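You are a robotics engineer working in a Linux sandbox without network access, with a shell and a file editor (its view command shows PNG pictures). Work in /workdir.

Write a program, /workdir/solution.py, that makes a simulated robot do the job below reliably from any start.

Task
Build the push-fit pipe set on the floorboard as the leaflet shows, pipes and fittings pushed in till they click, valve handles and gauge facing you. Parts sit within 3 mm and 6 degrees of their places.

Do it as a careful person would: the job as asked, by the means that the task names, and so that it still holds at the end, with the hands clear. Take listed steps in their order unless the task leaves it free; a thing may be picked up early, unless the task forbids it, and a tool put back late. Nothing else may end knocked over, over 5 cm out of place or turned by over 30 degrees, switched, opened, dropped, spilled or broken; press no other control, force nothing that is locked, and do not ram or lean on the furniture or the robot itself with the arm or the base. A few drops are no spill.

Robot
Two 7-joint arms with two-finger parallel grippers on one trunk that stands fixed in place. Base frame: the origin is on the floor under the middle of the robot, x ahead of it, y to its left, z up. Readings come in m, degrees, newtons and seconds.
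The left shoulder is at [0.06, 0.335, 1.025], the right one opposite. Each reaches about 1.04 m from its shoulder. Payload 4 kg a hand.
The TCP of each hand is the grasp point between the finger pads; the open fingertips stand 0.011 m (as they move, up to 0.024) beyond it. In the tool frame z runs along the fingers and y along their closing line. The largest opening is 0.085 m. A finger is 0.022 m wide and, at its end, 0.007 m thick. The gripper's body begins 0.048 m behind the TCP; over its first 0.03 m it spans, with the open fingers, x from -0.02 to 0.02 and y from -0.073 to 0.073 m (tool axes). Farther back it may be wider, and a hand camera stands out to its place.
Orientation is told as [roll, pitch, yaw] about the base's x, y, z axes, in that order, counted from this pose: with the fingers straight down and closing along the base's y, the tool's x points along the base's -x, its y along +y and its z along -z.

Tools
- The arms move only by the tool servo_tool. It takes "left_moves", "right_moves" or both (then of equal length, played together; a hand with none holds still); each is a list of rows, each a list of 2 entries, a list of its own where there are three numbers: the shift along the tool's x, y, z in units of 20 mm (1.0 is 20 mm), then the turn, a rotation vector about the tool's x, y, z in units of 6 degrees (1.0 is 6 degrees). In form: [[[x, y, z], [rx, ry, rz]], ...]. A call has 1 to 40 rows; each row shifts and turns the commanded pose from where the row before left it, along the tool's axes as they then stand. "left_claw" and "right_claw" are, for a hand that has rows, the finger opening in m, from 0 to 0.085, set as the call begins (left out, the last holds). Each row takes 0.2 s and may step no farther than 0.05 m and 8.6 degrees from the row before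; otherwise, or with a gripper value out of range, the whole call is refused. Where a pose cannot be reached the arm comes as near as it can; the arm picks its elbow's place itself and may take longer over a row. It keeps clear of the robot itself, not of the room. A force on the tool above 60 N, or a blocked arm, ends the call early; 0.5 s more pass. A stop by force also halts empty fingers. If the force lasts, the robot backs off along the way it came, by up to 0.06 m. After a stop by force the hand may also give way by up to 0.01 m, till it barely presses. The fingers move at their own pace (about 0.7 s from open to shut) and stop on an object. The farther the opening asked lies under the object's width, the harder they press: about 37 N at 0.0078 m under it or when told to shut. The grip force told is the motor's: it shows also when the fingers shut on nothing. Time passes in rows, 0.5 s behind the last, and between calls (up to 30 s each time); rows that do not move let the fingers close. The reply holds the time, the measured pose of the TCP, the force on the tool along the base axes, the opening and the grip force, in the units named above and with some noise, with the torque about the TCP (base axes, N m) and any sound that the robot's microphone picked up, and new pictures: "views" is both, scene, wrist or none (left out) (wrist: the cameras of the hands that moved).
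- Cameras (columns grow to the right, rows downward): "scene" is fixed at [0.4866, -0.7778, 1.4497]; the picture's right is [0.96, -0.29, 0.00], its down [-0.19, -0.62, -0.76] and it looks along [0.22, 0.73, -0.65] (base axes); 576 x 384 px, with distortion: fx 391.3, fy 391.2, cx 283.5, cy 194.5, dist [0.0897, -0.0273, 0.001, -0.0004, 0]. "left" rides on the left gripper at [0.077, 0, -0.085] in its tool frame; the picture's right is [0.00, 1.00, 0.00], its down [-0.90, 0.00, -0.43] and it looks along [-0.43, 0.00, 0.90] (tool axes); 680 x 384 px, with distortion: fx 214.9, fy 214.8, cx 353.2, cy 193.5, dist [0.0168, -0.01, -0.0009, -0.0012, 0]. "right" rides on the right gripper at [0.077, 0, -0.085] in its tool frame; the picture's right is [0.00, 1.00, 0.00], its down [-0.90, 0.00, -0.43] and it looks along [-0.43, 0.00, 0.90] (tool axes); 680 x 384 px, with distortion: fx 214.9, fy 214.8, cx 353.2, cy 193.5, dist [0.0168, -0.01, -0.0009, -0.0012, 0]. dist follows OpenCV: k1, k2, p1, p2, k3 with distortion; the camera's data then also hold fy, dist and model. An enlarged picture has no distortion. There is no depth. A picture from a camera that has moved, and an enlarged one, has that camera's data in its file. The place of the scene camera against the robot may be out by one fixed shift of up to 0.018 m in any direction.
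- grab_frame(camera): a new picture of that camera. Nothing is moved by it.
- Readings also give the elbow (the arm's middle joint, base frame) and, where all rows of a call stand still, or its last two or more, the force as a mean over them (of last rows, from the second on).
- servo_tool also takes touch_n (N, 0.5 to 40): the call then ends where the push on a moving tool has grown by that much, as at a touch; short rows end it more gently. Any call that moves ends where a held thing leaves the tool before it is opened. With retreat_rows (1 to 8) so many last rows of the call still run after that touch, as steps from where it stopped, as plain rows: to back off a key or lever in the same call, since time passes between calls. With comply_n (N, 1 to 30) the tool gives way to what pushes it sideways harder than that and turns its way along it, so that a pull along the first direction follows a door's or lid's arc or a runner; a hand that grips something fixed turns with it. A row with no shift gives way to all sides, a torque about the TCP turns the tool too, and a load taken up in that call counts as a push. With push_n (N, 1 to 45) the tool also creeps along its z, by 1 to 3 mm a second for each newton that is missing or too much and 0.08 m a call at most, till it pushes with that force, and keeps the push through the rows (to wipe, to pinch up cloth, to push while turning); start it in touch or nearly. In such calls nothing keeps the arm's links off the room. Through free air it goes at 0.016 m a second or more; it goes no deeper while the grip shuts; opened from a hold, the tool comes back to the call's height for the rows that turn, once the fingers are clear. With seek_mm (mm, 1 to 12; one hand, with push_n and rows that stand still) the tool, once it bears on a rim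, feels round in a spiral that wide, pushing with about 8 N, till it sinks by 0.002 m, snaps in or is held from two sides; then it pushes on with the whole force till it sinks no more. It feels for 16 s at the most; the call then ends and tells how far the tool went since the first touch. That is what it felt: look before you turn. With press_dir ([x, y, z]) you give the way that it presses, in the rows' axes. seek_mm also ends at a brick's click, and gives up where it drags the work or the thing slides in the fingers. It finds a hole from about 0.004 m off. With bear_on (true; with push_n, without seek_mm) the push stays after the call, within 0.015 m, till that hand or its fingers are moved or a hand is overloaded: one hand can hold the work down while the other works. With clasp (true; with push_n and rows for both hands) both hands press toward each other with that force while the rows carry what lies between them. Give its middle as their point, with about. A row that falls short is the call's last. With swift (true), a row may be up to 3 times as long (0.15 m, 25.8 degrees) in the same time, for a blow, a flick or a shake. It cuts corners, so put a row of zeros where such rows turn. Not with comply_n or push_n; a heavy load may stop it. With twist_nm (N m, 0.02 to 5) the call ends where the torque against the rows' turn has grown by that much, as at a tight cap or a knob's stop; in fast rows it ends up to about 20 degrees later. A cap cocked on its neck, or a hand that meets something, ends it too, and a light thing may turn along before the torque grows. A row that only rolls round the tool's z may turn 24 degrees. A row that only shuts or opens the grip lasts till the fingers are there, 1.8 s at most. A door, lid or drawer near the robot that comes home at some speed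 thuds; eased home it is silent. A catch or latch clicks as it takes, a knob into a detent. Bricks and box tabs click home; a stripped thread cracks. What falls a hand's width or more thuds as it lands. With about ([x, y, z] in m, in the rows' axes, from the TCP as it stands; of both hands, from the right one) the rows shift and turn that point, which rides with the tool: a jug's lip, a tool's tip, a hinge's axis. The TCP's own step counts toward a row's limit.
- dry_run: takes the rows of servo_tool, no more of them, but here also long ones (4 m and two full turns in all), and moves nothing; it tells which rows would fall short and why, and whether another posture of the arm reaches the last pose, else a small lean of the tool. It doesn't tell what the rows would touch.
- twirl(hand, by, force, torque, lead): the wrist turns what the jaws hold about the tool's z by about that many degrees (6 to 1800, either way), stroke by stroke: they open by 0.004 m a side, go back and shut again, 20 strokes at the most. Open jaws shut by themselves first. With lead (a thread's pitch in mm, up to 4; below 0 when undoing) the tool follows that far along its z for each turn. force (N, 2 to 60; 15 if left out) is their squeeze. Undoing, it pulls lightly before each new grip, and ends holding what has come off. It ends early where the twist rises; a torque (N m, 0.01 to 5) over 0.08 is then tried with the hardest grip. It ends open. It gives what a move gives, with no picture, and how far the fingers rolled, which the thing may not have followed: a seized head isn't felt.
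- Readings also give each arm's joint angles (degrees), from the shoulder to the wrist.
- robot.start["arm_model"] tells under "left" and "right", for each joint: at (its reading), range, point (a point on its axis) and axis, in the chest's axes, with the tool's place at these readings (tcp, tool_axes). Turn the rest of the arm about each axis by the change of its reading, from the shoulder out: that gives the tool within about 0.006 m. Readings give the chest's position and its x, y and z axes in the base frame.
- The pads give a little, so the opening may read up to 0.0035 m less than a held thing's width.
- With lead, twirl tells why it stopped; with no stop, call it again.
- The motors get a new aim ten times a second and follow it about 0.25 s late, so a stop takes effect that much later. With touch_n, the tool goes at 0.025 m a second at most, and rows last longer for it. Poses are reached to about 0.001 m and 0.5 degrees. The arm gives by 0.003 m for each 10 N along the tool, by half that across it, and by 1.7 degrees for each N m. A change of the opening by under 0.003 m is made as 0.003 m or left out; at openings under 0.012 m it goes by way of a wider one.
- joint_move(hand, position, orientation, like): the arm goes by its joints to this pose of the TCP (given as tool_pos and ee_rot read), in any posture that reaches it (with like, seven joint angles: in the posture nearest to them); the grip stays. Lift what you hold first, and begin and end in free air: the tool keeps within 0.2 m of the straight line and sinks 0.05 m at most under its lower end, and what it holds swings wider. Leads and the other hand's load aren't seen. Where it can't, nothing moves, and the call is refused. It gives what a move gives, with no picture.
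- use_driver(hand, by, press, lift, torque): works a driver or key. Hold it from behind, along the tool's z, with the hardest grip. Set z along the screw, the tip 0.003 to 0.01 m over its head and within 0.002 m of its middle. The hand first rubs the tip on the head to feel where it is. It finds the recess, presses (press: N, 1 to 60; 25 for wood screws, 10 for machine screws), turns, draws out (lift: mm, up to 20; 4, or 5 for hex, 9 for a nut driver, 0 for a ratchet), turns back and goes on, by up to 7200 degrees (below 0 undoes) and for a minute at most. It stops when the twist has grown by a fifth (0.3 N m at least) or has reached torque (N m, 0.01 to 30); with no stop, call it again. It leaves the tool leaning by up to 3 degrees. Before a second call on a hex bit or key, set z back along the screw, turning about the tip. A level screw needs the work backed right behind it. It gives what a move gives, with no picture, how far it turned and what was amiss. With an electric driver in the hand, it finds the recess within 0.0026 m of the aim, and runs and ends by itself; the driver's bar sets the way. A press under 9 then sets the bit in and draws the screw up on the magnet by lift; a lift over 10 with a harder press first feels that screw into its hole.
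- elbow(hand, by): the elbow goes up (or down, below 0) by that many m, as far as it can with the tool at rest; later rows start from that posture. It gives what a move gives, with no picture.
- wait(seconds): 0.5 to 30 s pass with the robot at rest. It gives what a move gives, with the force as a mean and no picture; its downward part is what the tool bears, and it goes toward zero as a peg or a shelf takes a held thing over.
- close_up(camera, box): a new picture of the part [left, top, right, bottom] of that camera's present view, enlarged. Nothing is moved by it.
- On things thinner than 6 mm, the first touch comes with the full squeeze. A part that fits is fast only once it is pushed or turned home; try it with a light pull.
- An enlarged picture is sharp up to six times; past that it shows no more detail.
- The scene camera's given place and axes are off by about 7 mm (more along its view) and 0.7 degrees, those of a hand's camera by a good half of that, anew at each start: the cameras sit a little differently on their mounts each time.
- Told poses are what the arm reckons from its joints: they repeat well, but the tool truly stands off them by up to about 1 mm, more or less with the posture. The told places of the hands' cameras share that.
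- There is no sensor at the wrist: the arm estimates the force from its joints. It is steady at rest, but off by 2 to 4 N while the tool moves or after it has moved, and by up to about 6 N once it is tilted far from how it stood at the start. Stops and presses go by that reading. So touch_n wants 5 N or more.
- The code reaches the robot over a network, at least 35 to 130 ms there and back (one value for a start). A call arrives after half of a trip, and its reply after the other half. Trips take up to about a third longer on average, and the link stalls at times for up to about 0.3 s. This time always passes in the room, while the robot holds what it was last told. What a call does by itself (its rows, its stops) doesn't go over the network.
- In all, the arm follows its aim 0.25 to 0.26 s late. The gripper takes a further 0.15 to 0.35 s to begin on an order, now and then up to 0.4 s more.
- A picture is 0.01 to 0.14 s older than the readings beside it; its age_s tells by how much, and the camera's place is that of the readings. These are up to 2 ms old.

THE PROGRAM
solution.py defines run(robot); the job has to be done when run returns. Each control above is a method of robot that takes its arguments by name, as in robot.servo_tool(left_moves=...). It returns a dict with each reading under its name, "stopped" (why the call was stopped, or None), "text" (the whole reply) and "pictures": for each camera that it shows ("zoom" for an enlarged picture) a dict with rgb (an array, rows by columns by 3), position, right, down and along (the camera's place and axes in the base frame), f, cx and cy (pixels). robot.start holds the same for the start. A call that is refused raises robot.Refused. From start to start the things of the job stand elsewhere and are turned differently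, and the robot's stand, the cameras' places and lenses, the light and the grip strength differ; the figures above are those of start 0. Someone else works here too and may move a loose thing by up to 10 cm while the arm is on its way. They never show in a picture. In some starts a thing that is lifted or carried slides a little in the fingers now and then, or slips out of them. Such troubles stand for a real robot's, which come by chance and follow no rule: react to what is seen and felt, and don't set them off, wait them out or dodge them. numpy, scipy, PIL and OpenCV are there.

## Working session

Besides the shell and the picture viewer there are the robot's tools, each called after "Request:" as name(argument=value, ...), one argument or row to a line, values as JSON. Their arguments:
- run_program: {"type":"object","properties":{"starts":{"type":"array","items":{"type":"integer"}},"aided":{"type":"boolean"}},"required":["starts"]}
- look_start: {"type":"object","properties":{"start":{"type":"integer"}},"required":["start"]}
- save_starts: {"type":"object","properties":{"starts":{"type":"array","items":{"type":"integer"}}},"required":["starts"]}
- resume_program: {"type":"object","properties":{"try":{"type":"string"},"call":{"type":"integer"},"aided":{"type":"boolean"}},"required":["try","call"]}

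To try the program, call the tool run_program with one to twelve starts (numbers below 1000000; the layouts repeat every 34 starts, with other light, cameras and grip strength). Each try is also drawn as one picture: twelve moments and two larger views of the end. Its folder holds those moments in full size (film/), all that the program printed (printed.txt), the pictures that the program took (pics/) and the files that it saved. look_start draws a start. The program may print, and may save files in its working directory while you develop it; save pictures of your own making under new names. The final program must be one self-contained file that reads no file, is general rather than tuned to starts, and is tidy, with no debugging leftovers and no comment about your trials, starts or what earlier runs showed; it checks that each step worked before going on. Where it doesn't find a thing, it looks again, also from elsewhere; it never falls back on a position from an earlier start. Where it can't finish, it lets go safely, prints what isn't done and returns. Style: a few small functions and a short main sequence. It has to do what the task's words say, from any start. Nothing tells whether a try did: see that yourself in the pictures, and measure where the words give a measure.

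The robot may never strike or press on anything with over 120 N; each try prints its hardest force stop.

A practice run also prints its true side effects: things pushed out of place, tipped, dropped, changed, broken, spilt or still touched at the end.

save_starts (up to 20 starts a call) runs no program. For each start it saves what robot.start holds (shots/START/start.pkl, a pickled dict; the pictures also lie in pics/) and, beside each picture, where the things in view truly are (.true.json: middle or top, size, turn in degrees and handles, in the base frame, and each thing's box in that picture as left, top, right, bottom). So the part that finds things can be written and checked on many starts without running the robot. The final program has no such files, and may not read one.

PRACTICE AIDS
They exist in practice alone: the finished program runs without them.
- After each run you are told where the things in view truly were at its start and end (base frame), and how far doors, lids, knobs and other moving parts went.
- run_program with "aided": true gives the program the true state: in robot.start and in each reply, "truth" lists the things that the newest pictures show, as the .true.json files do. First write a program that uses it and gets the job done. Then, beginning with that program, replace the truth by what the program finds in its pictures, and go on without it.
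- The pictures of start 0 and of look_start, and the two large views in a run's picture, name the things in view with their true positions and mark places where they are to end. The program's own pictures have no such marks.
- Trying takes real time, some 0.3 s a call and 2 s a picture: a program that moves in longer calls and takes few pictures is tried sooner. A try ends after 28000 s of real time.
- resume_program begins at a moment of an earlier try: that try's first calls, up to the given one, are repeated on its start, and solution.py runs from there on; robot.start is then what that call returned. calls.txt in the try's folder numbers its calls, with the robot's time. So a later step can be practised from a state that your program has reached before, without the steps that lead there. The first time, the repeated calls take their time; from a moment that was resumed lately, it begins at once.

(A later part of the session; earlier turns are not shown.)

```bash
cd /workdir && cat src/g_plan.py src/h_work.py
```

```text
# ---------------------------------------------------------------- choosing a grasp

LEANS = 25, 35, 45, 15, 55, 5
HEADINGS = sorted(range(-90, 91, 15), key=abs)
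SWEEP = 0.06  # how far the fingers go when they push a part along

Plan = namedtuple('Plan', 'cost arm T grasp aim', defaults=[None] * 4)


def cheapest(plans, extra, best=Plan(np.inf)):
    """The plan that costs least, with an extra cost that is reckoned only where it may matter."""
    for plan in sorted(plans, key=lambda plan: plan.cost):
        if plan.cost < best.cost:
            plan = plan._replace(cost=plan.cost + extra(plan))
            best = plan if plan.cost < best.cost else best
    return best


def over(value, limit=0):
    return max(0, value - limit)


def strain(arm, tool):
    """Grows where the arm, coming down to this pose, is stretched, folded or twisted."""
    lean, yaw, roll = stance(tool)
    wrist = apply(tool, (0, 0, -0.31)) - arm.shoulder
    far = max(norm(wrist), norm(wrist + UP * 0.1))
    reach = over(far, 0.69) + 8 * over(far, 0.73) + over(0.3, norm(wrist))
    balks = sum(norm(T[:2, 3] - tool[:2, 3]) < 0.1 and angle_between(T, tool) < 20
                for T in arm.balked)
    return (reach / 0.004 + abs(yaw) / 30 + over(abs(yaw), 105) + abs(roll) / 8
            + 5 * (over(lean, 70.5) + over(-40.5, lean)) + over(0, lean) / 15 + 4 * balks)


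def cramp(bench, points, tool, opening, margin):
    """Grows where the hand, coming down to this pose, gets near the bench or the points."""
    lowest = apply(tool, hand_points(opening))[:, 2].min()
    points = points[(points[:, 2] > lowest) & (norm(points - tool[:3, 3], axis=1) < 0.33)]
    room = min(clearance(shifted(tool, UP * up), opening, points) for up in (0, 0.01, 0.02, 0.04))
    return (over(margin, room) + 4 * over(0.002, room) + 5 * over(bench.top + 0.001, lowest)) / MM


def seating(bench, arm, step, grasp):
    """The best of the poses that the part may have in its seat, when it is held by this grasp."""
    kind, points = step.kind, bench.build.skin
    poses = [bench.board @ step.seat @ pose(yaw=yaw) for yaw in HEADINGS[:1 if kind.faces else 7]]
    return cheapest((Plan(strain(arm, T @ grasp), arm, T, grasp) for T in poses), lambda plan:
                    cramp(bench, points, shifted(plan.T, UP * kind.drop) @ grasp, kind.gape, 0.004))


def spins(T):
    """Turns round a part's axis, beginning with one at which the pads close level."""
    return heading(T[2, :3] + (0.01, 0, 0)) + np.arange(0, 360, 15)


def direct_plans(bench, step, thing):
    """The ways to take a standing part such that it can be fitted as it is held."""
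    kind = thing.kind
    yaws = (0, -30, 30) if kind in VALVES else (0,)
    for arm, lean, grip, yaw in product(bench.arms, LEANS, kind.grips, yaws):
        tool = leaning((0, 0, 0), lean)
        corner = apply(tool, (-0.011, 0, fingertip(kind.width)))
        grasp = pose(yaw=yaw) @ shifted(tool, ((lean - 40) / 5 * MM, 0, grip) - corner)
        cost = (0.4 * LEANS.index(lean) + 1.5 * (grip > kind.grips[0])
                + 5 * abs(arm.shoulder[1] - thing.T[1, 3]) + seating(bench, arm, step, grasp).cost)
        for spin in [0] if kind.faces else spins(thing.T):
            T = thing.T @ pose(yaw=spin)
            yield Plan(cost + strain(arm, T @ grasp), arm, T, grasp, 'fit')


def resting_poses(kind, grasp):
    """The turns in which a part so held may be put down, each with the work that it leaves."""
    square = pose(yaw=-90 - heading(grasp[:3, 1]))
    for tip, yaw in product(range(-70, 71, 10) if kind in COLLARS else (0, -90, 90), HEADINGS):
        R = pose(yaw=yaw) @ pose(pitch=tip) @ square
        if kind in COLLARS:
            yield abs(tip) / 10, R
        elif tip:
            yield 10 + abs(heading(-R[:3, 2])) / 10, R
        else:
            yield kind.faces * over(abs(heading(R[:3, 0])), 30) / 10, R


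def rescue_plans(bench, thing):
    """The ways to take a part of any tilt, in order to put it down better."""
    kind, T = thing.kind, thing.T
    holds = [kind.model.pivot, kind.middle, 2 * kind.middle - kind.model.pivot]
    for spin, lean in product((0, 180) if kind is LOOP else spins(T), range(-180, 180, 10)):
        turn = pose(yaw=spin) @ leaning((0, 0, 0), lean)
        if (np.abs(stance(T @ turn) - (15, 0, 0)) > (55, 105, 25)).any():
            continue
        pad = np.array([0, 0, fingertip(kind.width) - 0.012])
        to_corner = np.array([-0.011 * np.sign((T @ turn)[2, 0]), 0, 0.012])
        for arm in bench.arms:
            spot = apply(bench.board, (-0.1, 0.25 * arm.outward, -0.03))
            left = min(work + strain(arm, shifted(R @ turn, spot))
                       for work, R in resting_poses(kind, turn))
            left += 5 * abs(arm.shoulder[1] - T[1, 3])
            for (i, hold), share in product(enumerate(holds[:1 if kind is LOOP else 3]),
                                            (0, 0.4, 0.6, 0.75)):
                grasp = shifted(turn, hold - apply(turn, pad + share * to_corner))
                cost = 8 + left + i + 4 * share + strain(arm, T @ grasp)
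                yield Plan(cost, arm, T, grasp, 'right')


def sweep_plans(bench, points, thing, reluctance):
    """The ways to push a part along, with the shut fingers set behind it, at T, facing it."""
    axis = apply(thing.T, np.outer((0, 1, 2), thing.kind.middle))
    for course in range(0, 360, 15):
        T = pose(middle_of(thing), yaw=course)
        x, y, z = apply(inv(T), skin_of(thing)).T
        T = T @ pose((x[np.abs(y) < 0.015].min() - 0.016, 0, 0.6 * z.min()))
        path = np.vstack([axis + share * SWEEP * T[:3, 0] for share in (0.2, 0.5, 0.9)])[:, :2]
        gaps = norm(path[:, None] - points[:, :2], axis=2).min(1)
        beyond = np.maximum(np.abs(path - bench.board[:2, 3] + (0.05, 0)) - (0.09, 0.5), 0)
        cost = reluctance + np.mean(0.3 / (gaps + 0.005) + beyond.sum(1) / 0.002)
        for arm, lean, yaw in product(bench.arms, range(-30, 61, 15), HEADINGS):
            tool = leaning(T[:3, 3] + UP * abs(lean) / 7 * MM, lean, yaw) @ pose(UP * -fingertip(0))
            yield Plan(cost + strain(arm, tool) + abs(lean) / 30, arm, T, inv(T) @ tool, 'sweep')


def gape(kind, plan):
    """How wide the fingers are set for this plan."""
    return {'fit': kind.gape, 'right': kind.gape - 0.008, 'sweep': 0}[plan.aim]


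def plan_for(bench, step, thing, reluctance):
    """Whether the thing is best taken to be fitted or to be righted, or swept free, and how."""
    def extra(plan):
        tool, opening = plan.T @ plan.grasp, gape(thing.kind, plan)
        if plan.aim != 'sweep':
            return cramp(bench, points, tool, opening, 0.007)
        tools = [shifted(tool, share * SWEEP * plan.T[:3, 0]) for share in (0, 0.5, 1)]
        return (cramp(bench, skin_of(thing), tool, opening, 0.002)
                + max(cramp(bench, others, T, opening, 0.004) for T in tools))

    points, others = bench.obstacles(), bench.obstacles(but=thing)
    best = cheapest(direct_plans(bench, step, thing) if tilt(thing.T) < 30 else [], extra)
    if best.cost > 15:
        best = cheapest(rescue_plans(bench, thing), extra, best)
    if best.aim != 'fit' and best.cost > reluctance:
        best = cheapest(sweep_plans(bench, others, thing, reluctance), extra, best)
    return best


def resting_place(bench, arm):
    """The pose, on a free spot of the bench, in which the held part is best put down."""
    kind, grasp, points, plans = arm.held.kind, inv(arm.held.T), bench.obstacles(), []
    spots = apply(bench.board, [(x, y * arm.outward, 0.001 - BOARD_HEIGHT)
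                                for x in (-0.11, -0.07, -0.02) for y in np.arange(0, 0.5, 0.06)])
    crowding = [over(0.06 + kind.size / 2, norm(points[:, :2] - spot[:2], axis=1).min()) / 0.003
                for spot in spots]
    for work, R in resting_poses(kind, grasp):
        foot = apply(R, kind.model.skin)[:, 2].min()
        fall = over(foot, apply(R @ grasp, hand_points(kind.width))[:, 2].min() - 0.002)
        for spot, crowd in zip(spots, crowding):
            T = shifted(R, spot - apply(R, kind.middle) * (1, 1, 0) + UP * (fall - foot))
            plans.append(Plan(work + crowd + fall / MM + strain(arm, T @ grasp), arm, T, grasp))
    return cheapest(plans, lambda plan: cramp(bench, points, plan.T @ grasp, kind.gape, 0.015)).T


# ---------------------------------------------------------------- handling a part

def headroom(kind, T, tool):
    """How far the hand must rise for its fingertips to be well over the part at the pose T."""
    return (apply(T, kind.model.skin)[:, 2].max() + 0.015
            - apply(tool, hand_points(kind.width))[:, 2].min())


def measure(arm, kind, model, T):
    """The match of a part that should be at the pose T, right under the hand."""
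    view = arm.look(apply(T, model.pivot), 0.12 if kind is LOOP else 0.075)
    guesses, give = [shifted(T, UP * up * MM) for up in (0, -4, 4, 8, 12)], at_rest(kind, 3)
    return wiggle([view], model, locate(view, model, guesses, 0.005, give), give, T)


def pick(bench, kind, plan):
    """Takes a last look at the part, closes the fingers on it and lifts it."""
    _, arm, T, grasp, _ = plan
    above = UP * headroom(kind, T, T @ grasp)
    bench.travel(arm, shifted(T @ grasp, above), claw=gape(kind, plan))
    score, T = measure(arm, kind, kind.model.but(low=kind.sunk * (tilt(T) < 30)), T)
    if score < 0.45:
        arm.balk(plan.T @ grasp, f'does not see the {kind.name} where it was')
    arm.move(shifted(T @ grasp, above))
    if arm.feel(T @ grasp) > 0.004:
        arm.balk(T @ grasp, f'met something on its way to the {kind.name}')
    arm.set_fingers(0)
    if not -0.007 < arm.opening - kind.width < 0.004:
        arm.set_fingers(max(gape(kind, plan), arm.opening + 0.004))
        arm.balk(T @ grasp, f'missed the {kind.name}')
    bench.forget(Thing(kind, T, score))
    held = inv(arm.tool) @ T
    arm.held = Thing(kind, shifted(held, apply(held, kind.model.pivot) * (0, -1, 0)), score)
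    out = T[:3, 2] if tilt(T) < 35 else UP
    arm.move(shifted(arm.tool, out * (kind.sunk + 0.01)), step=0.007)


def sweep(bench, thing, plan):
    """Pushes a part that the fingers cannot get round out into the open."""
    _, arm, T, grasp, _ = plan
    above = UP * headroom(thing.kind, thing.T, T @ grasp)
    bench.travel(arm, shifted(T @ grasp, above), claw=0)
    bench.forget(thing)
    arm.parted = apply(T, (SWEEP, 0, 0))
    if arm.feel(T @ grasp) > 0.006:
        arm.balk(T @ grasp, f'met something on its way behind the {thing.kind.name}')
    arm.feel(shifted(arm.tool, SWEEP * T[:3, 0]))
    arm.move(shifted(arm.tool, above - 0.005 * T[:3, 0]), step=0.02)


def inspect(arm):
    """Measures how the part sits in the fingers, where it may have slid."""
    kind, near = arm.held.kind, arm.part
    model, give, T = kind.model, (3, 0.3, 2, *kind.play), near
    view = arm.look(apply(T, model.pivot), 0.1 if kind is LOOP else 0.025 + kind.width)
    for _ in range(2):
        guesses = [turned(T, arm.tool[:3, 1] * np.radians(tip), apply(T, model.pivot))
                   for tip in range(-12, 13)]
        guesses += [shifted(T, UP * up * MM) for up in (-3, -6, -9, -12, 3)]
        score, T = locate(view, model, [near] + guesses, 0.006, give)
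    score, T = wiggle([view], model, Match(score, T), give, near)
    if score < 0.35:
        arm.balk(arm.tool, f'does not see the {kind.name} clearly in its fingers')
    arm.held = Thing(kind, inv(arm.tool) @ T, score)


def let_go(arm, kind, T):
    """Opens the fingers and draws the hand up, clear of the part at the pose T."""
    arm.set_fingers(kind.gape - 0.003)
    arm.rise(headroom(kind, T, arm.tool))


def set_down(bench, arm):
    """Puts the held part on the bench, as nearly upright as the hand can bring it."""
    kind, T = arm.held.kind, resting_place(bench, arm)
    bench.travel(arm, shifted(T, UP * 0.025) @ inv(arm.held.T))
    with tolerated():
        inspect(arm)
    arm.move(shifted(T, UP * 0.012) @ inv(arm.held.T))
    arm.feel(shifted(T, UP * -0.004) @ inv(arm.held.T))
    let_go(arm, kind, T)


# ---------------------------------------------------------------- fitting a part

def aim(bench, arm, step, seat):
    """The seat's pose, set right by a look at the mouth that the part is to enter."""
    wide = step.kind is LOOP or step.host is BOARD
    view = arm.look(apply(seat, UP * step.depth), 0.1 if wide else 0.06)
    score, T = locate(view, step.host, [bench.board], 0.004, (3, 3, 0.3, 0.01, 0.01, 0.05))
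    if score < 0.4:
        arm.balk(arm.tool, f'does not see the place for the {step.kind.name} clearly')
    return T @ inv(bench.board) @ seat


def square_up(arm, seat):
    """Turns a valve that rests on its pipe to face front, since the click will lock it."""
    for _ in range(3):
        inspect(arm)
        askew = turn_between(arm.part, seat)[2]
        if abs(askew) < np.radians(1.5):
            return
        arm.move(turned(arm.tool, UP * askew, seat[:3, 3]))


def enter(arm, step, seat):
    """Brings the held part over the mouth, down into it and home."""
    def tool(height):
        return seat @ pose(UP * height) @ inv(arm.held.T)

    kind = step.kind
    arm.move(tool(step.depth + 0.015))
    inspect(arm)
    arm.move(tool(step.depth + 0.004), step=0.006)
    short = arm.feel(tool(kind.drop - 0.003 * kind.clicks))
    if short > step.depth - kind.drop - 0.006:
        arm.balk(arm.tool, f'did not get the {kind.name} in')
    if kind in VALVES and not arm.clicked:
        square_up(arm, seat)
    if kind.clicks:
        arm.press(26, 32, 40)
    elif short > 0.003:
        arm.press(8)


def press_on(bench, arm, kind, T):
    """Pushes a part that stands too high with the tips of the half-shut fingers."""
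    opening, tool = 0.55 * kind.width, leaning((0, 0, 0), 30)
    corner = apply(tool, (-0.008, 0, fingertip(opening)))
    tool = shifted(tool, apply(T, UP * kind.height) - corner)
    bench.travel(arm, shifted(tool, UP * 0.015), claw=opening)
    arm.feel(shifted(tool, UP * -0.008))
    arm.press(*((26, 32, 40) if kind.clicks else (10,)))
    arm.move(shifted(arm.tool, UP * 0.035), claw=kind.gape)


def settle(bench, arm, step, seat):
    """Makes sure that the part, now let go, is home."""
    kind = step.kind
    model = kind.model.but(covers=step.host.solids_at(inv(step.seat)))
    for slack in (0.003, 0.004, 0.005):
        score, T = measure(arm, kind, model, seat)
        if arm.clicked or (score > 0.45 and not kind.clicks and T[2, 3] < seat[2, 3] + slack):
            return
        if score > 0.45:
            press_on(bench, arm, kind, T)
        else:
            arm.move(shifted(arm.tool, (-0.01, 0, 0.015)))
    raise Trouble(f'the {kind.name} is not home')


def place(bench, arm, step):
    """Fits the held part in its seat and lets go of it."""
    seat = seating(bench, arm, step, inv(arm.held.T)).T
    bench.travel(arm, seat @ pose((-0.045, 0, step.depth + 0.02)) @ inv(arm.held.T))
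    inspect(arm)
    seat, arm.clicked = aim(bench, arm, step, seat), False
    try:
        enter(arm, step, seat)
    except Trouble as trouble:
        if arm.held and not arm.clicked:
            raise
        print(trouble)
    let_go(arm, step.kind, seat)
    settle(bench, arm, step, seat)
    bench.built.append(Thing(step.kind, bench.board @ step.seat, 1))
    arm.parted = None


# ---------------------------------------------------------------- the job

def build(bench, step):
    """Does one step of the leaflet, and tries again where something goes wrong."""
    tries, misses = 0, 0
    for arm in bench.arms:
        arm.balked = []
    for attempt in range(15):
        arm = next((arm for arm in bench.arms if arm.held), None)
        if attempt:
            bench.upset.add(step.kind)
        with tolerated():
            if not arm:
                thing = next(bench.search(step.kind, apply(bench.board, step.seat[:3, 3])), None)
                if not thing:
                    break
                plan = plan_for(bench, step, thing, reluctance=25 - 10 * misses)
                if plan.aim == 'sweep':
                    misses = min(misses, 1) - 1
                    sweep(bench, thing, plan)
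                    continue
                arm, tries, misses = plan.arm, 3 * (plan.aim == 'fit'), misses + 1
                pick(bench, step.kind, plan)
                misses = 0
            elif arm.wound_up:
                bench.park(arm)
            tries -= 1
            if tries >= 0:
                place(bench, arm, step)
                return
            set_down(bench, arm)
    raise Trouble(f'the {step.kind.name} could not be fitted')


def withdraw(bench):
    """Puts down what a hand still holds and takes both hands away from the work."""
    for arm in bench.arms:
        with tolerated():
            if arm.held:
                set_down(bench, arm)
        with tolerated():
            bench.park(arm)


def run(robot):
    arms, steps, bench = [Arm(robot, side) for side in ('left', 'right')], leaflet(), None
    with tolerated():
        for arm in arms:
            arm.wake()
        bench = Bench(arms, steps)
        for step in steps:
            build(bench, step)
    if bench:
        withdraw(bench)
    missing = [step.kind.name for step in steps[len(bench.built) if bench else 0:]]
    print('not fitted: ' + ', '.join(missing) if missing else 'the pipe set is built')
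```

```bash
cd /workdir && cat src/d_vision.py src/d_wfind.py
```

```text
# ---------------------------------------------------------------- seeing

HUES = {'wood': (0, 0), 'plain': (-0.11, -0.22), 'red': (0.65, -0.16), 'blue': (-0.48, -0.66),
        'copper': (0.27, 0.09)}

Match = namedtuple('Match', 'score T')


def best_of(matches):
    return max(matches, key=lambda match: match.score)


class View:
    """An undistorted picture with the pose of its camera.

    Screens are what stands in its way, the hand first, each a pose and some boxes. Colours are
    judged against the tones of the bench's wood.
    """
    WAYS = 8

    def __init__(self, picture, camera, screens=(), wood=None):
        self.rgb, self.camera, self.screens = picture['rgb'], camera, screens
        self.f, self.centre = picture['f'], np.array([picture['cx'], picture['cy']])
        self.eye, self.size = camera[:3, 3], np.array(self.rgb.shape[1::-1])
        red, green, blue = cv2.split(np.log(self.rgb.astype(np.float32) + 20))
        self.tones = cv2.GaussianBlur(
            cv2.merge([(red + green + blue) / 3, red - green, green - blue]), (0, 0), 0.8)
        self.wood = np.median(self.tones, axis=(0, 1)) if wood is None else wood

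    def shrunk(self, scale):
        rgb = cv2.resize(self.rgb, None, fx=scale, fy=scale, interpolation=cv2.INTER_AREA)
        cx, cy = (self.centre + 0.5) * scale - 0.5
        picture = dict(rgb=rgb, f=self.f * scale, cx=cx, cy=cy)
        return View(picture, self.camera, self.screens, self.wood)

    def project(self, points):
        q = apply(inv(self.camera), points)
        return q[..., :2] / np.maximum(q[..., 2:], 0.01) * self.f + self.centre

    def ground(self, pixels, z):
        """Where the rays through these pixels meet the height z."""
        flat = (np.asarray(pixels) - self.centre) / self.f
        rays = np.concatenate([flat, np.ones_like(flat[..., :1])], -1) @ self.camera[:3, :3].T
        return self.eye + rays * (z - self.eye[2]) / np.minimum(rays[..., 2:], -1e-3)

    def sees(self, points):
        pixels = self.project(points)
        seen = ((pixels > 3) & (pixels < self.size - 4)).all(-1)
        for T, boxes in self.screens:
            eye, P = apply(inv(T), self.eye), apply(inv(T), points)
            sides = (boxes - eye) / (P - eye + 1e-12)[:, None, None]
            enter, leave = sides.min(2).max(2), sides.max(2).min(2)
            seen &= ~((enter < leave) & (enter > 0) & (enter < 0.99)).any(1)
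        return seen

    @cached_property
    def colours(self):
        """For each colour, the pixels that have it."""
        light, *hue = np.moveaxis(self.tones - self.wood, -1, 0)
        nearest = np.argmin([np.hypot(hue[0] - a, hue[1] - b) for a, b in HUES.values()], axis=0)
        masks = {name: nearest == i for i, name in enumerate(HUES)}
        return {**masks, 'white': masks['plain'] & (light > -0.4), 'dark': light < -0.4}

    def likeness(self, colour, shapes):
        """How like the colour each pixel is; 0 on the fingers and on these shapes of points."""
        hue = np.float32(HUES[colour])
        unlike = norm(self.tones[..., 1:] - self.wood[1:] - hue, axis=-1) / norm(hue)
        like = np.maximum(1 - unlike, 0)
        tool, boxes = self.screens[0]
        fingers = [apply(tool, list(product(*box.T))) for box in boxes if box[0, 2] > -0.07]
        for points in shapes + fingers:
            cv2.fillConvexPoly(like, cv2.convexHull(self.project(points).astype(np.int32)), 0)
        return like

    def tint(self, model, T):
        """The share of the model's spots that have their colour; 0 if too few are in sight."""
        shares = []
        for colour, spots in model.spots:
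            points = apply(T, spots[model.shows(spots, apply(inv(T), self.eye))])
            u, v = np.round(self.project(points[self.sees(points)])).astype(int).T
            if len(u) >= 3:
                shares.append(self.colours[colour][v, u].mean())
        return min(shares) if len(shares) >= model.needs else 0

    def patches(self, colour, z, gap):
        """Middle and heading of each patch of the colour, taken to be at the height z."""
        scale = self.f / (self.eye[2] - z)
        mask = cv2.medianBlur(self.colours[colour].astype(np.uint8), 3)
        joined = cv2.dilate(mask, np.ones((int(gap * scale) + 1,) * 2, np.uint8))
        labels = cv2.connectedComponents(joined)[1] * mask
        areas = np.bincount(labels.ravel())[1:] / scale ** 2
        for label in np.flatnonzero((areas > 100 * MM ** 2) & (areas < 6000 * MM ** 2)) + 1:
            points = self.ground(np.argwhere(labels == label)[:, ::-1], z)
            yield points.mean(0), heading(np.linalg.eigh(np.cov(points.T))[1][:, -1])

    @cached_property
    def slopes(self):
        gx, gy = (cv2.Sobel(self.tones, -1, i, 1 - i, scale=1 / 8) for i in (1, 0))
        return cv2.merge([(gx * gx).sum(2), (gx * gy).sum(2), (gy * gy).sum(2)])

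    @staticmethod
    def contrast(slopes, nx, ny):
        """Strength of the edge that has this normal, less what runs across it."""
        xx, xy, yy = np.moveaxis(slopes, -1, 0)
        along = np.maximum(xx * nx * nx + 2 * xy * nx * ny + yy * ny * ny, 0)
        return np.maximum(np.sqrt(along) - 1.5 * np.sqrt(np.maximum(xx + yy - along, 0)), 0)

    @cached_property
    def edge_maps(self):
        maps = []
        for a in np.arange(self.WAYS) * np.pi / self.WAYS:
            g = self.contrast(self.slopes, float(np.cos(a)), float(np.sin(a)))
            g = cv2.dilate(g * g / (g * g + 0.02 ** 2), np.ones((3, 3), np.uint8))
            maps.append(cv2.GaussianBlur(g, (0, 0), 1.0))
        return np.array(maps)

    def outline(self, model, T):
        """The model's edge points in sight at the pose T, and their directions, in its frame.

        They are thinned where the picture crowds them.
        """
        eye = apply(inv(T), self.eye)
        points, ways = model.edges(eye)
        rays = points - eye
        share = (norm(np.cross(ways, unit(rays)), axis=1) * self.sees(apply(T, points))
                 * np.minimum(1, 0.6 * MM * self.f / norm(rays, axis=1)))
        kept = np.diff(np.floor(np.cumsum(share)), prepend=0) > 0
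        return points[kept], ways[kept]

    def trace(self, outline, T):
        """Pixels and normals of an outline."""
        points, ways = outline
        pixels = self.project(apply(T, points))
        way = unit(self.project(apply(T, points + 0.1 * MM * ways)) - pixels)
        return pixels, way[:, ::-1] * [1, -1]

    def nearest_edges(self, pixels, normals, reach):
        """How far along each normal the likeliest edge lies, and how sure that edge is."""
        s = np.arange(-reach - 1.0, reach + 1.5)
        grid = (pixels[:, None] + s[:, None] * normals[:, None]).astype(np.float32)
        g = self.contrast(cv2.remap(self.slopes, grid, None, cv2.INTER_LINEAR),
                          normals[:, :1], normals[:, 1:])
        before, at, after = g[:, :-2], g[:, 1:-1], g[:, 2:]
        sure = (at > before) * (at >= after) * at ** 2 / (at ** 2 + 0.012 ** 2)
        offsets = s[1:-1] + (after - before) / np.maximum(4 * at - 2 * before - 2 * after, 1e-9)
        best = np.arange(len(g)), (sure * at ** 0.25 * np.exp(-(s[1:-1] / reach) ** 2)).argmax(1)
        return np.clip(offsets[best], -reach, reach), sure[best]


def slide(view, model, T, reach, count=1):
    """The level shifts of the pose, within reach, at which the model's edges match best."""
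    outline = view.outline(model, T)
    if len(outline[0]) < 12:
        return [Match(0.0, T)]
    pixels, normals = view.trace(outline, T)
    middle = apply(T, outline[0].mean(0))
    r = int(np.clip(reach * view.f / norm(middle - view.eye), 1, 350))
    ways = np.round(np.arctan2(normals[:, 1], normals[:, 0]) / np.pi * view.WAYS).astype(int)
    votes = np.zeros((2 * r + 1, 2 * r + 1), np.float32)
    for (u, v), way in zip(np.round(pixels).astype(int), ways % view.WAYS):
        patch = view.edge_maps[way, max(v - r, 0):v + r + 1, max(u - r, 0):u + r + 1]
        top, left = max(r - v, 0), max(r - u, 0)
        votes[top:top + patch.shape[0], left:left + patch.shape[1]] += patch
    matches = []
    for _ in range(count):
        _, most, _, where = cv2.minMaxLoc(votes)
        cv2.circle(votes, where, 8, 0, -1)
        there = view.ground(view.project(middle) + where - r, middle[2])
        matches.append(Match(most / len(pixels), shifted(T, there - middle)))
    return matches


def fit(views, model, T, give, near=None, reaches=(5, 3, 2, 2)):
    """Draws the pose onto the pictures' edges; the score is the share of the edges that match.

    give tells how far the pose may well be from near (or from T), in mm along its three axes
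    and in degrees about them.
    """
    near = T if near is None else near
    axes = np.kron(np.eye(2), near[:3, :3])
    stiff = axes / np.r_[np.array(give[:3]) * MM, np.radians(give[3:])] ** 2 @ axes.T
    for reach in reaches:
        outlines = [(view, view.outline(model, T)) for view in views]
        outlines = [(view, outline) for view, outline in outlines if len(outline[0]) >= 12]
        if not outlines:
            return Match(0.0, T)
        for _ in range(3):
            pivot = apply(T, model.pivot)
            pulls = [edge_pulls(view, outline, T, pivot, reach) for view, outline in outlines]
            J, offsets, sure = map(np.concatenate, zip(*pulls))
            w = sure / (1 + (3 * offsets / reach) ** 2) / reach ** 2
            off = np.r_[pivot - apply(near, model.pivot), turn_between(near, T)]
            step = np.linalg.solve(J.T * w @ J + stiff, J.T * w @ offsets - stiff @ off)
            T = shifted(turned(T, step[3:], pivot), step[:3])
    return Match(float(np.mean(sure * np.exp(-(offsets / 1.5) ** 4))), T)


def edge_pulls(view, outline, T, pivot, reach):
    """For each point of an outline: how it moves with the pose, its miss, and how sure that is."""
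    pixels, normals = view.trace(outline, T)
    points = apply(T, outline[0])
    q = apply(inv(view.camera), points)
    pull = np.c_[normals, -(normals * q[:, :2]).sum(1) / q[:, 2]] * view.f / q[:, 2:]
    pull = pull @ view.camera[:3, :3].T
    return np.c_[pull, np.cross(points - pivot, pull)], *view.nearest_edges(pixels, normals, reach)


def locate(view, model, guesses, reach, give):
    """The model's best match within reach of any of these poses, the first being likeliest."""
    starts = [slide(view, model, T, reach)[0] for T in guesses]
    starts[1:] = sorted(starts[1:], key=lambda start: -start.score)[:3]
    return best_of(fit([view], model, start.T, give, guesses[0]) for start in starts)


def wiggle(views, model, match, give, near=None):
    """The best fit from the match, also when turned a little about each axis that gives."""
    for axis, degrees in zip(np.eye(3), give[3:]):
        turns = [match.T[:3, :3] @ axis * np.radians(k * degrees) for k in (-2, -1, 1, 2)]
        starts = [turned(match.T, turn, apply(match.T, model.pivot)) for turn in turns]
        if degrees > 1:
            match = best_of([match] + [fit(views, model, T, give, near) for T in starts])
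    return match


def camera_mount(pictures, opening):
    """The camera's true pose in the tool frame, from a picture and close-ups of the open pads."""
    pads, tool = pad_edges(opening), leaning((0, 0, 0))
    wide, *close = [View(picture, tool @ NOMINAL_MOUNT) for picture in pictures]
    give = (10, 10, 10, 0.6, 0.6, 0.6)
    guesses = [shifted(tool, UP * dz * MM) for dz in sorted(range(-16, 17, 2), key=abs)]
    rough = locate(wide, pads, guesses, 0.014, give)
    score, T = fit(close, pads, rough.T, give, tool, (4, 3, 2, 2, 2))
    return Match(score, inv(T) @ tool @ NOMINAL_MOUNT)


# ---------------------------------------------------------------- finding parts

Thing = namedtuple('Thing', 'kind T score')


def middle_of(thing):
    return apply(thing.T, thing.kind.middle)


def skin_of(thing):
    return apply(thing.T, thing.kind.model.skin)


def at_rest(kind, sideways):
    """How a fit may move a part whose tilt is known."""
    return sideways, sideways, 1.5, 0.02, 0.02, kind.play[2]


def overlap(a, b):
    return norm((middle_of(a) - middle_of(b))[:2]) < 0.4 * (a.kind.width + b.kind.width)


def same(a, b):
    return a.kind is b.kind and overlap(a, b)


def sift(things, rivals):
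    """The things that are likely and have no likelier rival, the surest first."""
    kept = []
    for thing in sorted(things, key=lambda thing: -thing.score):
        if thing.score > 0.4 and not any(rivals(thing, other) for other in kept):
            kept.append(thing)
    return kept


def facing(views, kind, T):
    """A valve's pose, turned so that its handle is where its colour shows, or else under it."""
    return max((T @ pose(yaw=yaw) for yaw in range(0, 360, 12)),
               key=lambda T: sum(view.tint(kind.model, T) for view in views) + 0.1 * T[2, 0])


def overturned(kind, T):
    return T @ pose(2 * kind.middle, roll=180)


def standing_guesses(view, kind, foot):
    """Poses at which a part of this kind may stand upright in the view."""
    if kind is LOOP:
        return [pose((*middle[:2], foot), yaw=along + side) for side in (-90, 90)
                for middle, along in view.patches('copper', foot + 0.045, 0.03)]
    lid = kind.model.but(low=kind.height - 5.5 * MM)
    under = pose(view.ground(view.size / 2, foot + kind.height) - UP * kind.height)
    guesses = [T for score, T in slide(view, lid, under, 1, count=8) if score > 0.3]
    return [facing([view], kind, T) for T in guesses] if kind.faces else guesses


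def blots(views, kind, known, grid):
    """Points of the grid, likeliest first, where the kind's colour shows on no known shape."""
    blur = np.sqrt(kind.width * kind.height) / norm(grid[1, 0, 0] - grid[0, 0, 0]) / 3
    total, count = 0, 0
    for view in views:
        pixels = view.project(grid)
        u, v = np.moveaxis(np.clip(np.round(pixels), 0, view.size - 1).astype(int), -1, 0)
        inside = ((pixels > 0) & (pixels < view.size)).all(-1)
        like = view.likeness(kind.colour, known)[v, u]
        blot = cv2.GaussianBlur(like, (0, 0), blur) - cv2.GaussianBlur(like, (0, 0), 3 * blur)
        total, count = total + blot * inside, count + inside
    strength, points = (total / np.maximum(count, 2)).ravel(), grid.reshape(-1, 3)
    while strength.max() > 0.04:
        best = strength.argmax()
        yield points[best], strength[best]
        strength[norm(points[:, :2] - points[best, :2], axis=1) < 0.01 + kind.size / 2] = 0


def attitudes(kind):
    """Turns that cover the ways in which a part may come to rest, the upright ones first."""
    pitches = (0, 30, -30, 60, -60, 85, -85, 105, -105) if kind is LOOP else (12, 30, 50, 70, 90)
    return [pose(), pose(pitch=180)] + [pose(pitch=pitch, yaw=yaw)
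                                        for pitch in pitches for yaw in range(0, 360, 12)]


def judged(views, kind, match):
    """The match as a thing, trusted less where it is mostly hidden or has the wrong colours."""
    face_down = match.T[2, 0] > 0.97
    tint = max(view.tint(kind.model.but(needs=1) if face_down else kind.model, match.T)
               for view in views)
    shown = min(view.sees(apply(match.T, kind.model.skin)).mean() for view in views)
    return Thing(kind, match.T, match.score * min(1, tint / 0.7) * min(1, shown / 0.5))


def fluted(view, T):
    """How much the upper rim of a valve waves in and out twelve times, as its foot's rim does."""
    rim = circle(VALVES[0].width / 2, VALVES[0].height)
    offsets, sure = view.nearest_edges(*view.trace((rim[:, :3], rim[:, 3:]), T), 3)
    return abs(np.mean(sure * offsets * np.exp(12j * np.arctan2(rim[:, 1], rim[:, 0]))))


def examine(views, kind, middle):
    """The likeliest pose, of any tilt, of a part that the views show near this point."""
    coarse = [view.shrunk(min(1, 60 / kind.size * norm(view.eye - middle) / view.f))
              for view in views]
    solids = kind.model.solids[:1] if kind in VALVES else kind.model.solids
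    body = kind.model.but(solids=solids, spots=kind.model.spots[:1], needs=1)
    give = (10, 10, 10, 15, 15, 15 if kind.faces else 0.05)

    def refined(T):
        ray = unit(apply(T, kind.middle) - views[0].eye)
        T = max((shifted(T, ray * depth * MM) for depth in range(-30, 31, 5)),
                key=lambda T: slide(coarse[1], body, T, 0)[0].score)
        T = fit(coarse, body, T, give, reaches=(4, 3, 2)).T
        T = facing(views, kind, T) if kind in VALVES else T
        return judged(views, kind, fit(views, kind.model, T, give))

    starts = [slide(coarse[0], body, shifted(R, middle - apply(R, kind.middle)), kind.size / 2)[0]
              for R in attitudes(kind)]
    starts[2:] = sorted(starts[2:], key=lambda start:
                        -start.score * (1 + min(coarse[0].tint(body, start.T), 0.7)))[:15]
    thing = best_of(refined(start.T) for start in starts)
    flips = [fit(views, kind.model, overturned(kind, thing.T) @ pose(UP * along * MM), give)
             for along in (-2, 0, 2)]
    thing = max([thing] + [judged(views, kind, flip) for flip in flips], key=lambda thing:
                thing.score + 0.03 * thing.T[2, 2]
                + 0.25 * sum(view.tint(kind.marked, thing.T) for view in views))
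    if kind in VALVES and tilt(thing.T) < 45 and min(fluted(view, thing.T) for view in views) > 0.2:
        return thing._replace(T=overturned(kind, thing.T))
    return thing
```

```bash
cd /workdir && cat dev/hook.py dev/drop2.py dev/lib.py dev/replay.py dev/t6.py dev/t17.py dev/mk_ex.py dev/sub.py; ls runs | tail -30; df -h /workdir | tail -1
```

```text
# ================================================================ development hook
import pickle as _pk, time as _tm, sys as _sys, builtins as _bi
np.set_printoptions(precision=3, suppress=True, linewidth=170)
class _Rec:
    def __init__(s, robot):
        s._r, s.start, s.Refused, s.n, s.last = robot, robot.start, robot.Refused, 0, robot.start
        s.f = open('rec.pk', 'wb'); s.put('start', {}, robot.start)
    def put(s, name, k, r):
        r = dict(r)
        r['pictures'] = {c: {**p, 'rgb': cv2.imencode('.png', p['rgb'])[1]} for c, p in r.get('pictures', {}).items()}
        _pk.dump((name, k, r), s.f); s.f.flush()
    def __getattr__(s, name):
        def call(**k):
            r = getattr(s._r, name)(**k); s.n += 1; s.put(name, k, r); s.last = r
            return r
        return call
_LOG = None
def _log(*a):
    _bi.print('%4d' % ROBOT.n, *a, file=_LOG, flush=True)
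def print(*a):
    _bi.print('[%d]' % ROBOT.n, *a); _log('***', *a)
def _d(A, B, pivot=(0, 0, 0)):
    D = inv(A) @ B
    return 'd%s r%s' % (np.round((apply(D, pivot) - pivot) * 1000, 1), np.round(np.degrees(Rotation.from_matrix(D[:3, :3]).as_rotvec()), 1))
_FITS = []
def _st(T): return 'l%.0f y%.0f r%.0f' % tuple(stance(T))
def _tr(kind, p):
    names = {'thin collar': 'thin pipe collar', 'wide collar': 'wide pipe collar', 'thin insert': 'thin pipe insert', 'wide insert': 'wide pipe insert', 'stop end': 'push-fit stop end',
             'red valve': 'red service valve', 'blue valve': 'blue service valve', 'gauge loop': 'copper test loop'}
    c = [t for t in ROBOT.last.get('truth') or [] if t['name'] == names.get(kind.name, kind.name)]
    if not c: return ''
    t = min(c, key=lambda t: norm(np.array(t['centre']) - p))
    return 'TRUE off %s tilt %.0f yaw %.0f' % (np.round((p - t['centre']) * 1000), t.get('tilt', 0), t['yaw'])
def _wrap():
    g = globals()
    def wrap(owner, name, text):
        f = owner[name] if isinstance(owner, dict) else getattr(owner, name)
        def w(*a, **k):
            t0 = _tm.process_time(); r = f(*a, **k); t = text(r, *a, **k); dt = _tm.process_time() - t0
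            if t: _log(t + (' (%.0fs)' % dt if dt > 3 else ''))
            return r
        owner.__setitem__(name, w) if isinstance(owner, dict) else setattr(owner, name, w)
    def keep(who, view, model, T0, m):
        if 'KEEP' in g: _FITS.append((ROBOT.n, who, ROBOT.last, view, model, T0, m))
        return '   %-8s %.2f %s' % (who, m.score, _d(T0, m.T, model.pivot))
    def who(): return _sys._getframe(3).f_code.co_name
    def who2():
        f = _sys._getframe(3)
        while f.f_code.co_name in ('measure', 'w'): f = f.f_back
        return f.f_code.co_name
    wrap(g, 'locate', lambda r, view, model, guesses, *a: keep('aim', view, model, guesses[0], r) if who() == 'aim' else '')
    wrap(g, 'wiggle', lambda r, views, model, m, give, near: keep(who2(), views[0], model, near, r))
    wrap(g, 'examine', lambda r, views, kind, p: keep('examine', views[1], kind.model, r.T, Match(r.score, r.T))[:16] + ' %s seed %s at %s tilt %.0f %s' % (
        kind.name, np.round(p * 1000), np.round(middle_of(r) * 1000), tilt(r.T), _tr(kind, middle_of(r))))
    F = lambda arm: 'F%s' % np.array(ROBOT.last[arm.side + '_ft_force'])
    Z = lambda arm: 'foot%s' % np.round(arm.part[:3, 3] * 1000, 1) if arm.held else ''
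    wrap(Arm, 'feel', lambda r, arm, goal, **k: '   feel short %.1f %s %s %s' % (r * 1000, 'touch' if arm.stopped else '', F(arm), Z(arm)))
    wrap(Arm, 'press', lambda r, arm, *f, **k: '   press clicks %d %s %s %s' % (arm.clicked, F(arm), Z(arm), arm.stopped or ''))
    wrap(Arm, 'set_fingers', lambda r, arm, o: '   fingers %.1f' % (arm.opening * 1000))
    wrap(Arm, 'unwind', lambda r, arm: '   unwind %s' % np.round(arm.joints))
    wrap(g, 'camera_mount', lambda r, *a: 'mount %.2f %s' % (r.score, _d(NOMINAL_MOUNT, r.T)))
    wrap(g, 'plan_for', lambda r, bench, step, thing, *a, **k: '%s at %s score %.2f tilt %.0f: %s %s cost %.1f %s' % (
        thing.kind.name, np.round(middle_of(thing) * 1000), thing.score, tilt(thing.T), r.arm.side, {'fit': 'direct', 'right': 'RESCUE', 'sweep': 'SWEEP %.0f' % heading(r.T[:3, 0])}[r.aim], r.cost, _st(r.T @ r.grasp)))
    wrap(g, 'resting_place', lambda r, bench, arm: '   set down at %s tilt %.0f %s' % (np.round(r[:3, 3] * 1000), tilt(r), _st(r @ inv(arm.held.T))))
_wrap()
_run = run
def run(robot):
    global ROBOT, _LOG
    _LOG = open('log.txt', 'w')
    ROBOT = _Rec(robot); t0 = _tm.process_time()
    try: _run(ROBOT)
    finally: print('cpu %.0f s' % (_tm.process_time() - t0))


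# forced drops: each first pick from step FIRST on is dropped with chance P
import random as _random
_P, _FIRST = 0.55, (0, 0, 4, 8, 12)
def _run(robot):
    rnd = _random.Random(int(abs(robot.start['left_tool_pos'][0] * 1e4 + robot.start['right_tool_pos'][1] * 1e5)))
    first = rnd.choice(_FIRST); state = {'left': None}
    move = Arm.move
    def mv(arm, goal, step=0.035, **how):
        if arm.held and state['left'] is not None:
            rows = rows_between(arm.tool, goal, step); t = len(rows) * 0.2 + 0.9
            if t > state['left']:
                n = int(np.clip(state['left'] / 0.2, 1, len(rows))); state['left'] = None
                arm.servo(rows[:n]); kind = arm.held.kind
                arm.held = None; arm.parted = arm.tool[:3, 3]
                arm.servo([STILL] * 2, claw=min(WIDEST, kind.width + 0.02))
                _log('DROP', kind.name, np.round(arm.tool[:3, 3], 3))
                raise Trouble(f'forced drop of the {kind.name}')
            state['left'] -= t
        move(arm, goal, step, **how)
    Arm.move = mv
    feel = Arm.feel
    def fl(arm, goal):
        if arm.held and arm.held.kind is VALVES[0] and _sys._getframe(1).f_code.co_name == 'enter':
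            goal = turned(goal, UP * np.radians(7), arm.part[:3, 3]); arm.move(turned(arm.tool, UP * np.radians(7), arm.part[:3, 3]))
        return feel(arm, goal)
    Arm.feel = fl
    arms, steps = [Arm(robot, side) for side in ('left', 'right')], leaflet()
    for arm in arms:
        arm.wake()
    bench = Bench(arms, steps)
    for i, step in enumerate(steps):
        state['left'] = rnd.uniform(1.0, 4.5) if i >= first and rnd.random() < _P else None
        try:
            build(bench, step)
        except Trouble as t:
            print('FAILED', t); withdraw(bench)
            if step.kind in PIPES or step.kind in VALVES: break
            bench.built.append(Thing(step.kind, bench.board @ step.seat, 1))
    withdraw(bench)
import glob,pickle,sys,time,json
for f in sorted(glob.glob(__import__('os').environ.get('SRC','/workdir/src')+'/*.py')): exec(compile(open(f).read(),f,'exec'))
np.set_printoptions(precision=3,suppress=True,linewidth=170)
def ld(f): return pickle.load(open(f,'rb'))
def TT(p,R): T=np.eye(4); T[:3,:3]=R; T[:3,3]=p; return T
def draw(pic,view,model,T,col=(0,255,0),im=None):
    im=pic['rgb'][:384,:680,::-1].copy() if im is None else im
    px,n=view.trace(view.outline(model,T),T)
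    for u in px: cv2.circle(im,tuple(np.round(u*8).astype(int)),8,col,-1,cv2.LINE_AA,3)
    return im
def sheet(ims,n,out='/workdir/pics/m.png',scale=1):
    H=max(i.shape[0] for i in ims);W=max(i.shape[1] for i in ims)
    ims=[np.pad(i,((0,H-i.shape[0]),(0,W-i.shape[1]),(0,0))) for i in ims]
    while len(ims)%n: ims.append(np.zeros_like(ims[0]))
    m=np.vstack([np.hstack(ims[i:i+n]) for i in range(0,len(ims),n)])
    cv2.imwrite(out,cv2.resize(m,None,fx=scale,fy=scale,interpolation=cv2.INTER_AREA) if scale!=1 else m)
def label(im,t): cv2.putText(im,t,(3,14),0,0.5,(0,0,0),3); cv2.putText(im,t,(3,14),0,0.5,(0,255,255),1); return im
def show(T): return 'at %s rpy %s'%(np.round(T[:3,3]*1000,2),np.round(Rotation.from_matrix(T[:3,:3]).as_euler('xyz',degrees=True),2))
def records(d):
    out=[]
    with open(f'/workdir/runs/{d}/rec.pk','rb') as f:
        while True:
            try: out.append(pickle.load(f))
            except (EOFError,pickle.UnpicklingError): return out
def decoded(r):
    r=dict(r); r['pictures']={c:{**p,'rgb':cv2.imdecode(p['rgb'],1)} for c,p in r['pictures'].items()}; return r
def tru(r,name):
    return [(t['centre'],t['yaw'],t.get('tilt'),t['foot_top_z']) for t in (r.get('truth') or []) if name in t['name']]
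"""replay(d): runs the present program on the replies recorded in runs/d"""
exec(open('/workdir/dev/lib.py').read())
exec(compile(open('/workdir/dev/hook.py').read(),'hook','exec'))
class End(BaseException): pass
class Fake:
    Refused=ValueError
    def __init__(s,d,until=1e9): s.recs=records(d); s.start=s.last=decoded(s.recs[0][2]); s.n=0; s.until=until
    def __getattr__(s,name):
        def call(**k):
            if s.n+1>=min(len(s.recs),s.until+1) or s.recs[s.n+1][0]!=name: raise End(f'{s.n+1} {name}')
            s.n+=1; s.last=decoded(s.recs[s.n][2]); return s.last
        return call
def replay(d,until=1e9,log=sys.stdout,main=None):
    global ROBOT,_LOG,KEEP
    ROBOT=Fake(d,until); _LOG=log; KEEP=1; _FITS.clear()
    try: return (main or _run)(ROBOT)
    except End as e: _bi.print('replay ends at',e)
def overlay(f):
    n,who,rep,view,model,T0,m=f; pic=rep['pictures']['zoom']
    return label(draw(pic,view,model,m.T),'%d %s %.2f %s'%(n,who,m.score,_d(T0,m.T)))
def truth_of(start):
    return json.load(open(f'/workdir/shots/{start%34}/pics/000_scene.true.json'))['things']
KINDS={'thin red pipe':PIPES[0],'wide red pipe':PIPES[1],'wide blue pipe':PIPES[2],'thin blue pipe':PIPES[3],'thin pipe collar':COLLARS[0],'wide pipe collar':COLLARS[1],
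 'thin pipe insert':INSERTS[0],'wide pipe insert':INSERTS[1],'push-fit stop end':STOP_END,'red service valve':VALVES[0],'blue service valve':VALVES[1],'copper test loop':LOOP}
def true_things(start):
    out=[]
    for t in truth_of(start):
        k=KINDS[t['name']]
        if k is LOOP: continue
        T=pose([*t['centre'][:2],0.74+k.raised],yaw=t['yaw']+90 if k.faces else 0)
        out.append(Thing(k,T@pose((0.007,0,0)) if k.faces else T,0.9))
    return out+[Thing(LOOP,pose((0.825,-0.33,0.746)),0.9)]
def true_bench(start):
    class R: start=ld(f'/workdir/shots/0/start.pkl')
    b=Bench.__new__(Bench); b.arms=[Arm(R,s) for s in ('left','right')]; b.steps=leaflet(); b.built=[]; b.upset=set(); b.board=pose((0.705,-0.03,0.798)); b.loose=true_things(start)
    b.racks=[r for kinds in (PIPES, INSERTS, (LOOP,)) for r in b.racks_of(kinds)]; return b
def looks(d):
    """(n, side, picture, tool, opening, truth, box) of each close-up"""
    last=None
    for n,(name,k,r) in enumerate(records(d)):
        if name=='close_up':
            s=k['camera']
            if s!='scene': yield n,s,decoded(r)['pictures']['zoom'],pose(last[s+'_tool_pos'],*last[s+'_ee_rot'])@FINGERS_DOWN,last[s+'_grip_width'],r.get('truth'),k['box']
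        elif 'left_tool_pos' in r: last=r
def print(*a,**k):
    if globals().get('_LOG') is not None and 'ROBOT' in globals() and sys._getframe(1).f_code.co_filename.startswith('/workdir/src'): _log('***',*a)
    else: _bi.print(*a,**k)
exec(open('/workdir/dev/replay.py').read())
class ROBOT: n=0
_LOG=open('/dev/null','w')
for st in range(int(sys.argv[1]),int(sys.argv[2])):
    b=true_bench(st); out=[]; t0=time.process_time()
    for i,s in enumerate(b.steps):
        near=apply(b.board,s.seat[:3,3]); c=[t for t in b.loose if t.kind is s.kind]
        if c:
            t=min(c,key=lambda t:norm(t.T[:3,3]-near))
            p=plan_for(b,s,t,25); q=seating(b,p.arm,s,p.grasp)
            if st==0 or p.cost>4: out.append('%s %s%s %.1f(%.1f) %s/%s'%(s.kind.name,p.arm.side[0],'' if p.aim=='fit' else ' RESCUE',p.cost,q.cost,_st(p.T@p.grasp),_st(q.T@p.grasp)))
            b.forget(t)
        b.built.append(Thing(s.kind,b.board@s.seat,1))
    _bi.print(st,'%.0fs'%(time.process_time()-t0),' | '.join(out))
"""examine on collected cases"""
exec(open('/workdir/dev/lib.py').read())
from multiprocessing import Pool
K={k.name:k for k in (*PIPES,*COLLARS,*INSERTS,STOP_END,*VALVES,LOOP)}
def mk(v): return View({**v[0],'rgb':cv2.imdecode(v[0]['rgb'],1)},*v[1:])
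E=[e for f in sys.argv[1].split(',') for e in ld(f) if (len(sys.argv)<3 or any(a in e['name']+' %s:%d'%(e['d'],e['n']) for a in sys.argv[2].split(',')))]
def one(e):
    cv2.setNumThreads(1); k=K[e['name']]; vs=[mk(v) for v in e['views']]; t0=time.process_time()
    b=examine(vs,k,e['seed']); t=e['truth']; c=apply(b.T,k.middle+([-0.007,0,0] if k in VALVES else 0))
    bad=(b.score<0.6 or abs(tilt(b.T)-t['tilt'])>4 or norm(c-t['centre'])>0.003) if t else b.score>0.4
    txt='%s %d %-14s score %.2f (%.2f) tilt %3.0f head %4.0f mark %.2f %.2f '%(e['d'],e['n'],k.name,b.score,e['score'],tilt(b.T),heading(b.T[:3,2]),vs[0].tint(k.marked,b.T),vs[0].tint(k.marked,overturned(k,b.T)))+('true %3.0f err %s seed %s'%(t['tilt'],np.round((c-t['centre'])*1000),np.round((e['seed']-t['centre'])*1000)) if t else 'no truth')
    ims=[label(draw({'rgb':v.rgb},v,k.model,b.T)[:,148:532].copy(),'%s %d %.2f'%(e['d'],e['n'],b.score)) for v in vs]
    return bad,txt,ims,time.process_time()-t0
if __name__=='__main__':
    with Pool(2) as p: R=p.map(one,E,1)
    for r in R:
        if r[0] or len(R)<24: print(r[1])
    print(len(R),'cases',sum(r[0] for r in R),'bad; mean time %.1f'%np.mean([r[3] for r in R]))
    ims=[i for r in R if r[0] or len(R)<9 for i in r[2]]
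    if ims: sheet(ims[:24],4 if len(ims)<17 else 6,scale=0.9 if len(ims)<17 else 0.7)
"""collects the examine cases of runs into one pickle: python mk_ex.py out.pk run..."""
exec(open('/workdir/dev/replay.py').read())
import io,re
from multiprocessing import Pool
def one(d):
    cv2.setNumThreads(1)
    def main(robot):
        arms=[Arm(robot,s) for s in ('left','right')]
        for a in arms: a.wake()
        return Bench(arms,leaflet())
    b=replay(d,log=io.StringIO(),main=main); arms={a.side:a for a in b.arms}
    L={n:(s,p,tool,op,tr) for n,s,p,tool,op,tr,box in looks(d)}; ns=sorted(L); out=[]
    for line in open(f'/workdir/runs/{d}/log.txt'):
        m=re.match(r' *(\d+) +examine +([\d.]+) (.*) seed \[(.*?)\] at',line)
        if not m: continue
        n=int(m[1]); vs=[]
        for i in (ns[ns.index(n)-1],n):
            s,p,tool,op,tr=L[i]; a=arms[s]
            vs.append(({**p,'rgb':cv2.imencode('.png',p['rgb'])[1]},tool@a.mount,[(tool,hand_boxes(op)),*a.screens],a.wood))
        seed=np.array(m[4].split(),float)*MM
        ts=[t for t in (L[n][4] or [])+(L[ns[ns.index(n)-1]][4] or []) if KINDS[t['name']].name==m[3] and norm(np.array(t['centre'])[:2]-seed[:2])<0.06]
        out.append(dict(d=d,n=n,name=m[3],seed=seed,score=float(m[2]),views=vs,truth=min(ts,key=lambda t:norm(t['centre']-seed),default=None)))
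    return out
if __name__=='__main__':
    with Pool(2) as p: R=sum(p.map(one,sys.argv[2:],1),[])
    pickle.dump(R,open(sys.argv[1],'wb')); print(len(R))
def sub(f,a,b,n=1):
    f='/workdir/'+f; s=open(f).read(); assert s.count(a)>=1,(f,a); open(f,'w').write(s.replace(a,b) if n==0 else s.replace(a,b,n))
026_start37
027_start34
028_start42
028_start43
028_start44
028_start45
028_start46
028_start47
029_start37
030_start48
030_start49
030_start50
030_start51
030_start52
030_start53
031_start68
031_start69
031_start70
031_start71
031_start72
031_start73
031_start74
031_start75
031_start76
031_start77
032_start68
032_start71
032_start77
032_start79
032_start80
/dev/vda        252G  8.5G   73G  11% /
```

```bash
cd /workdir && export OMP_NUM_THREADS=1 OPENBLAS_NUM_THREADS=1 && cp -r src dev/src_v4a && ls dev/*.pk && time SRC=/workdir/dev/src_v3b python3 dev/mk_ex.py dev/ex073.pk 031_start73 && time python3 dev/t17.py dev/ex073.pk | tail -30
```

```text
dev/drops.pk
dev/ex024.pk
dev/falls.pk
dev/fits021.pk
dev/insp031.pk
dev/pipes.pk
dev/valves.pk
30
031_start73 485 red valve      score 0.25 (0.00) tilt  79 head  136 mark 0.00 0.00 true  90 err [-5. -0. -3.] seed [-39.  27. -18.]
031_start73 595 red valve      score 0.20 (0.00) tilt  94 head   55 mark 0.00 0.00 true  90 err [-4. 31. 40.] seed [-47.   3.  73.]
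031_start73 599 red valve      score 0.28 (0.00) tilt  83 head  -47 mark 0.00 0.00 true  90 err [-3. -5. 16.] seed [-15. -45.  73.]
30 cases 3 bad; mean time 5.8
real	0m28.700s
user	0m28.386s
sys	0m0.320s

real	1m30.675s
user	2m54.146s
sys	0m0.573s
```

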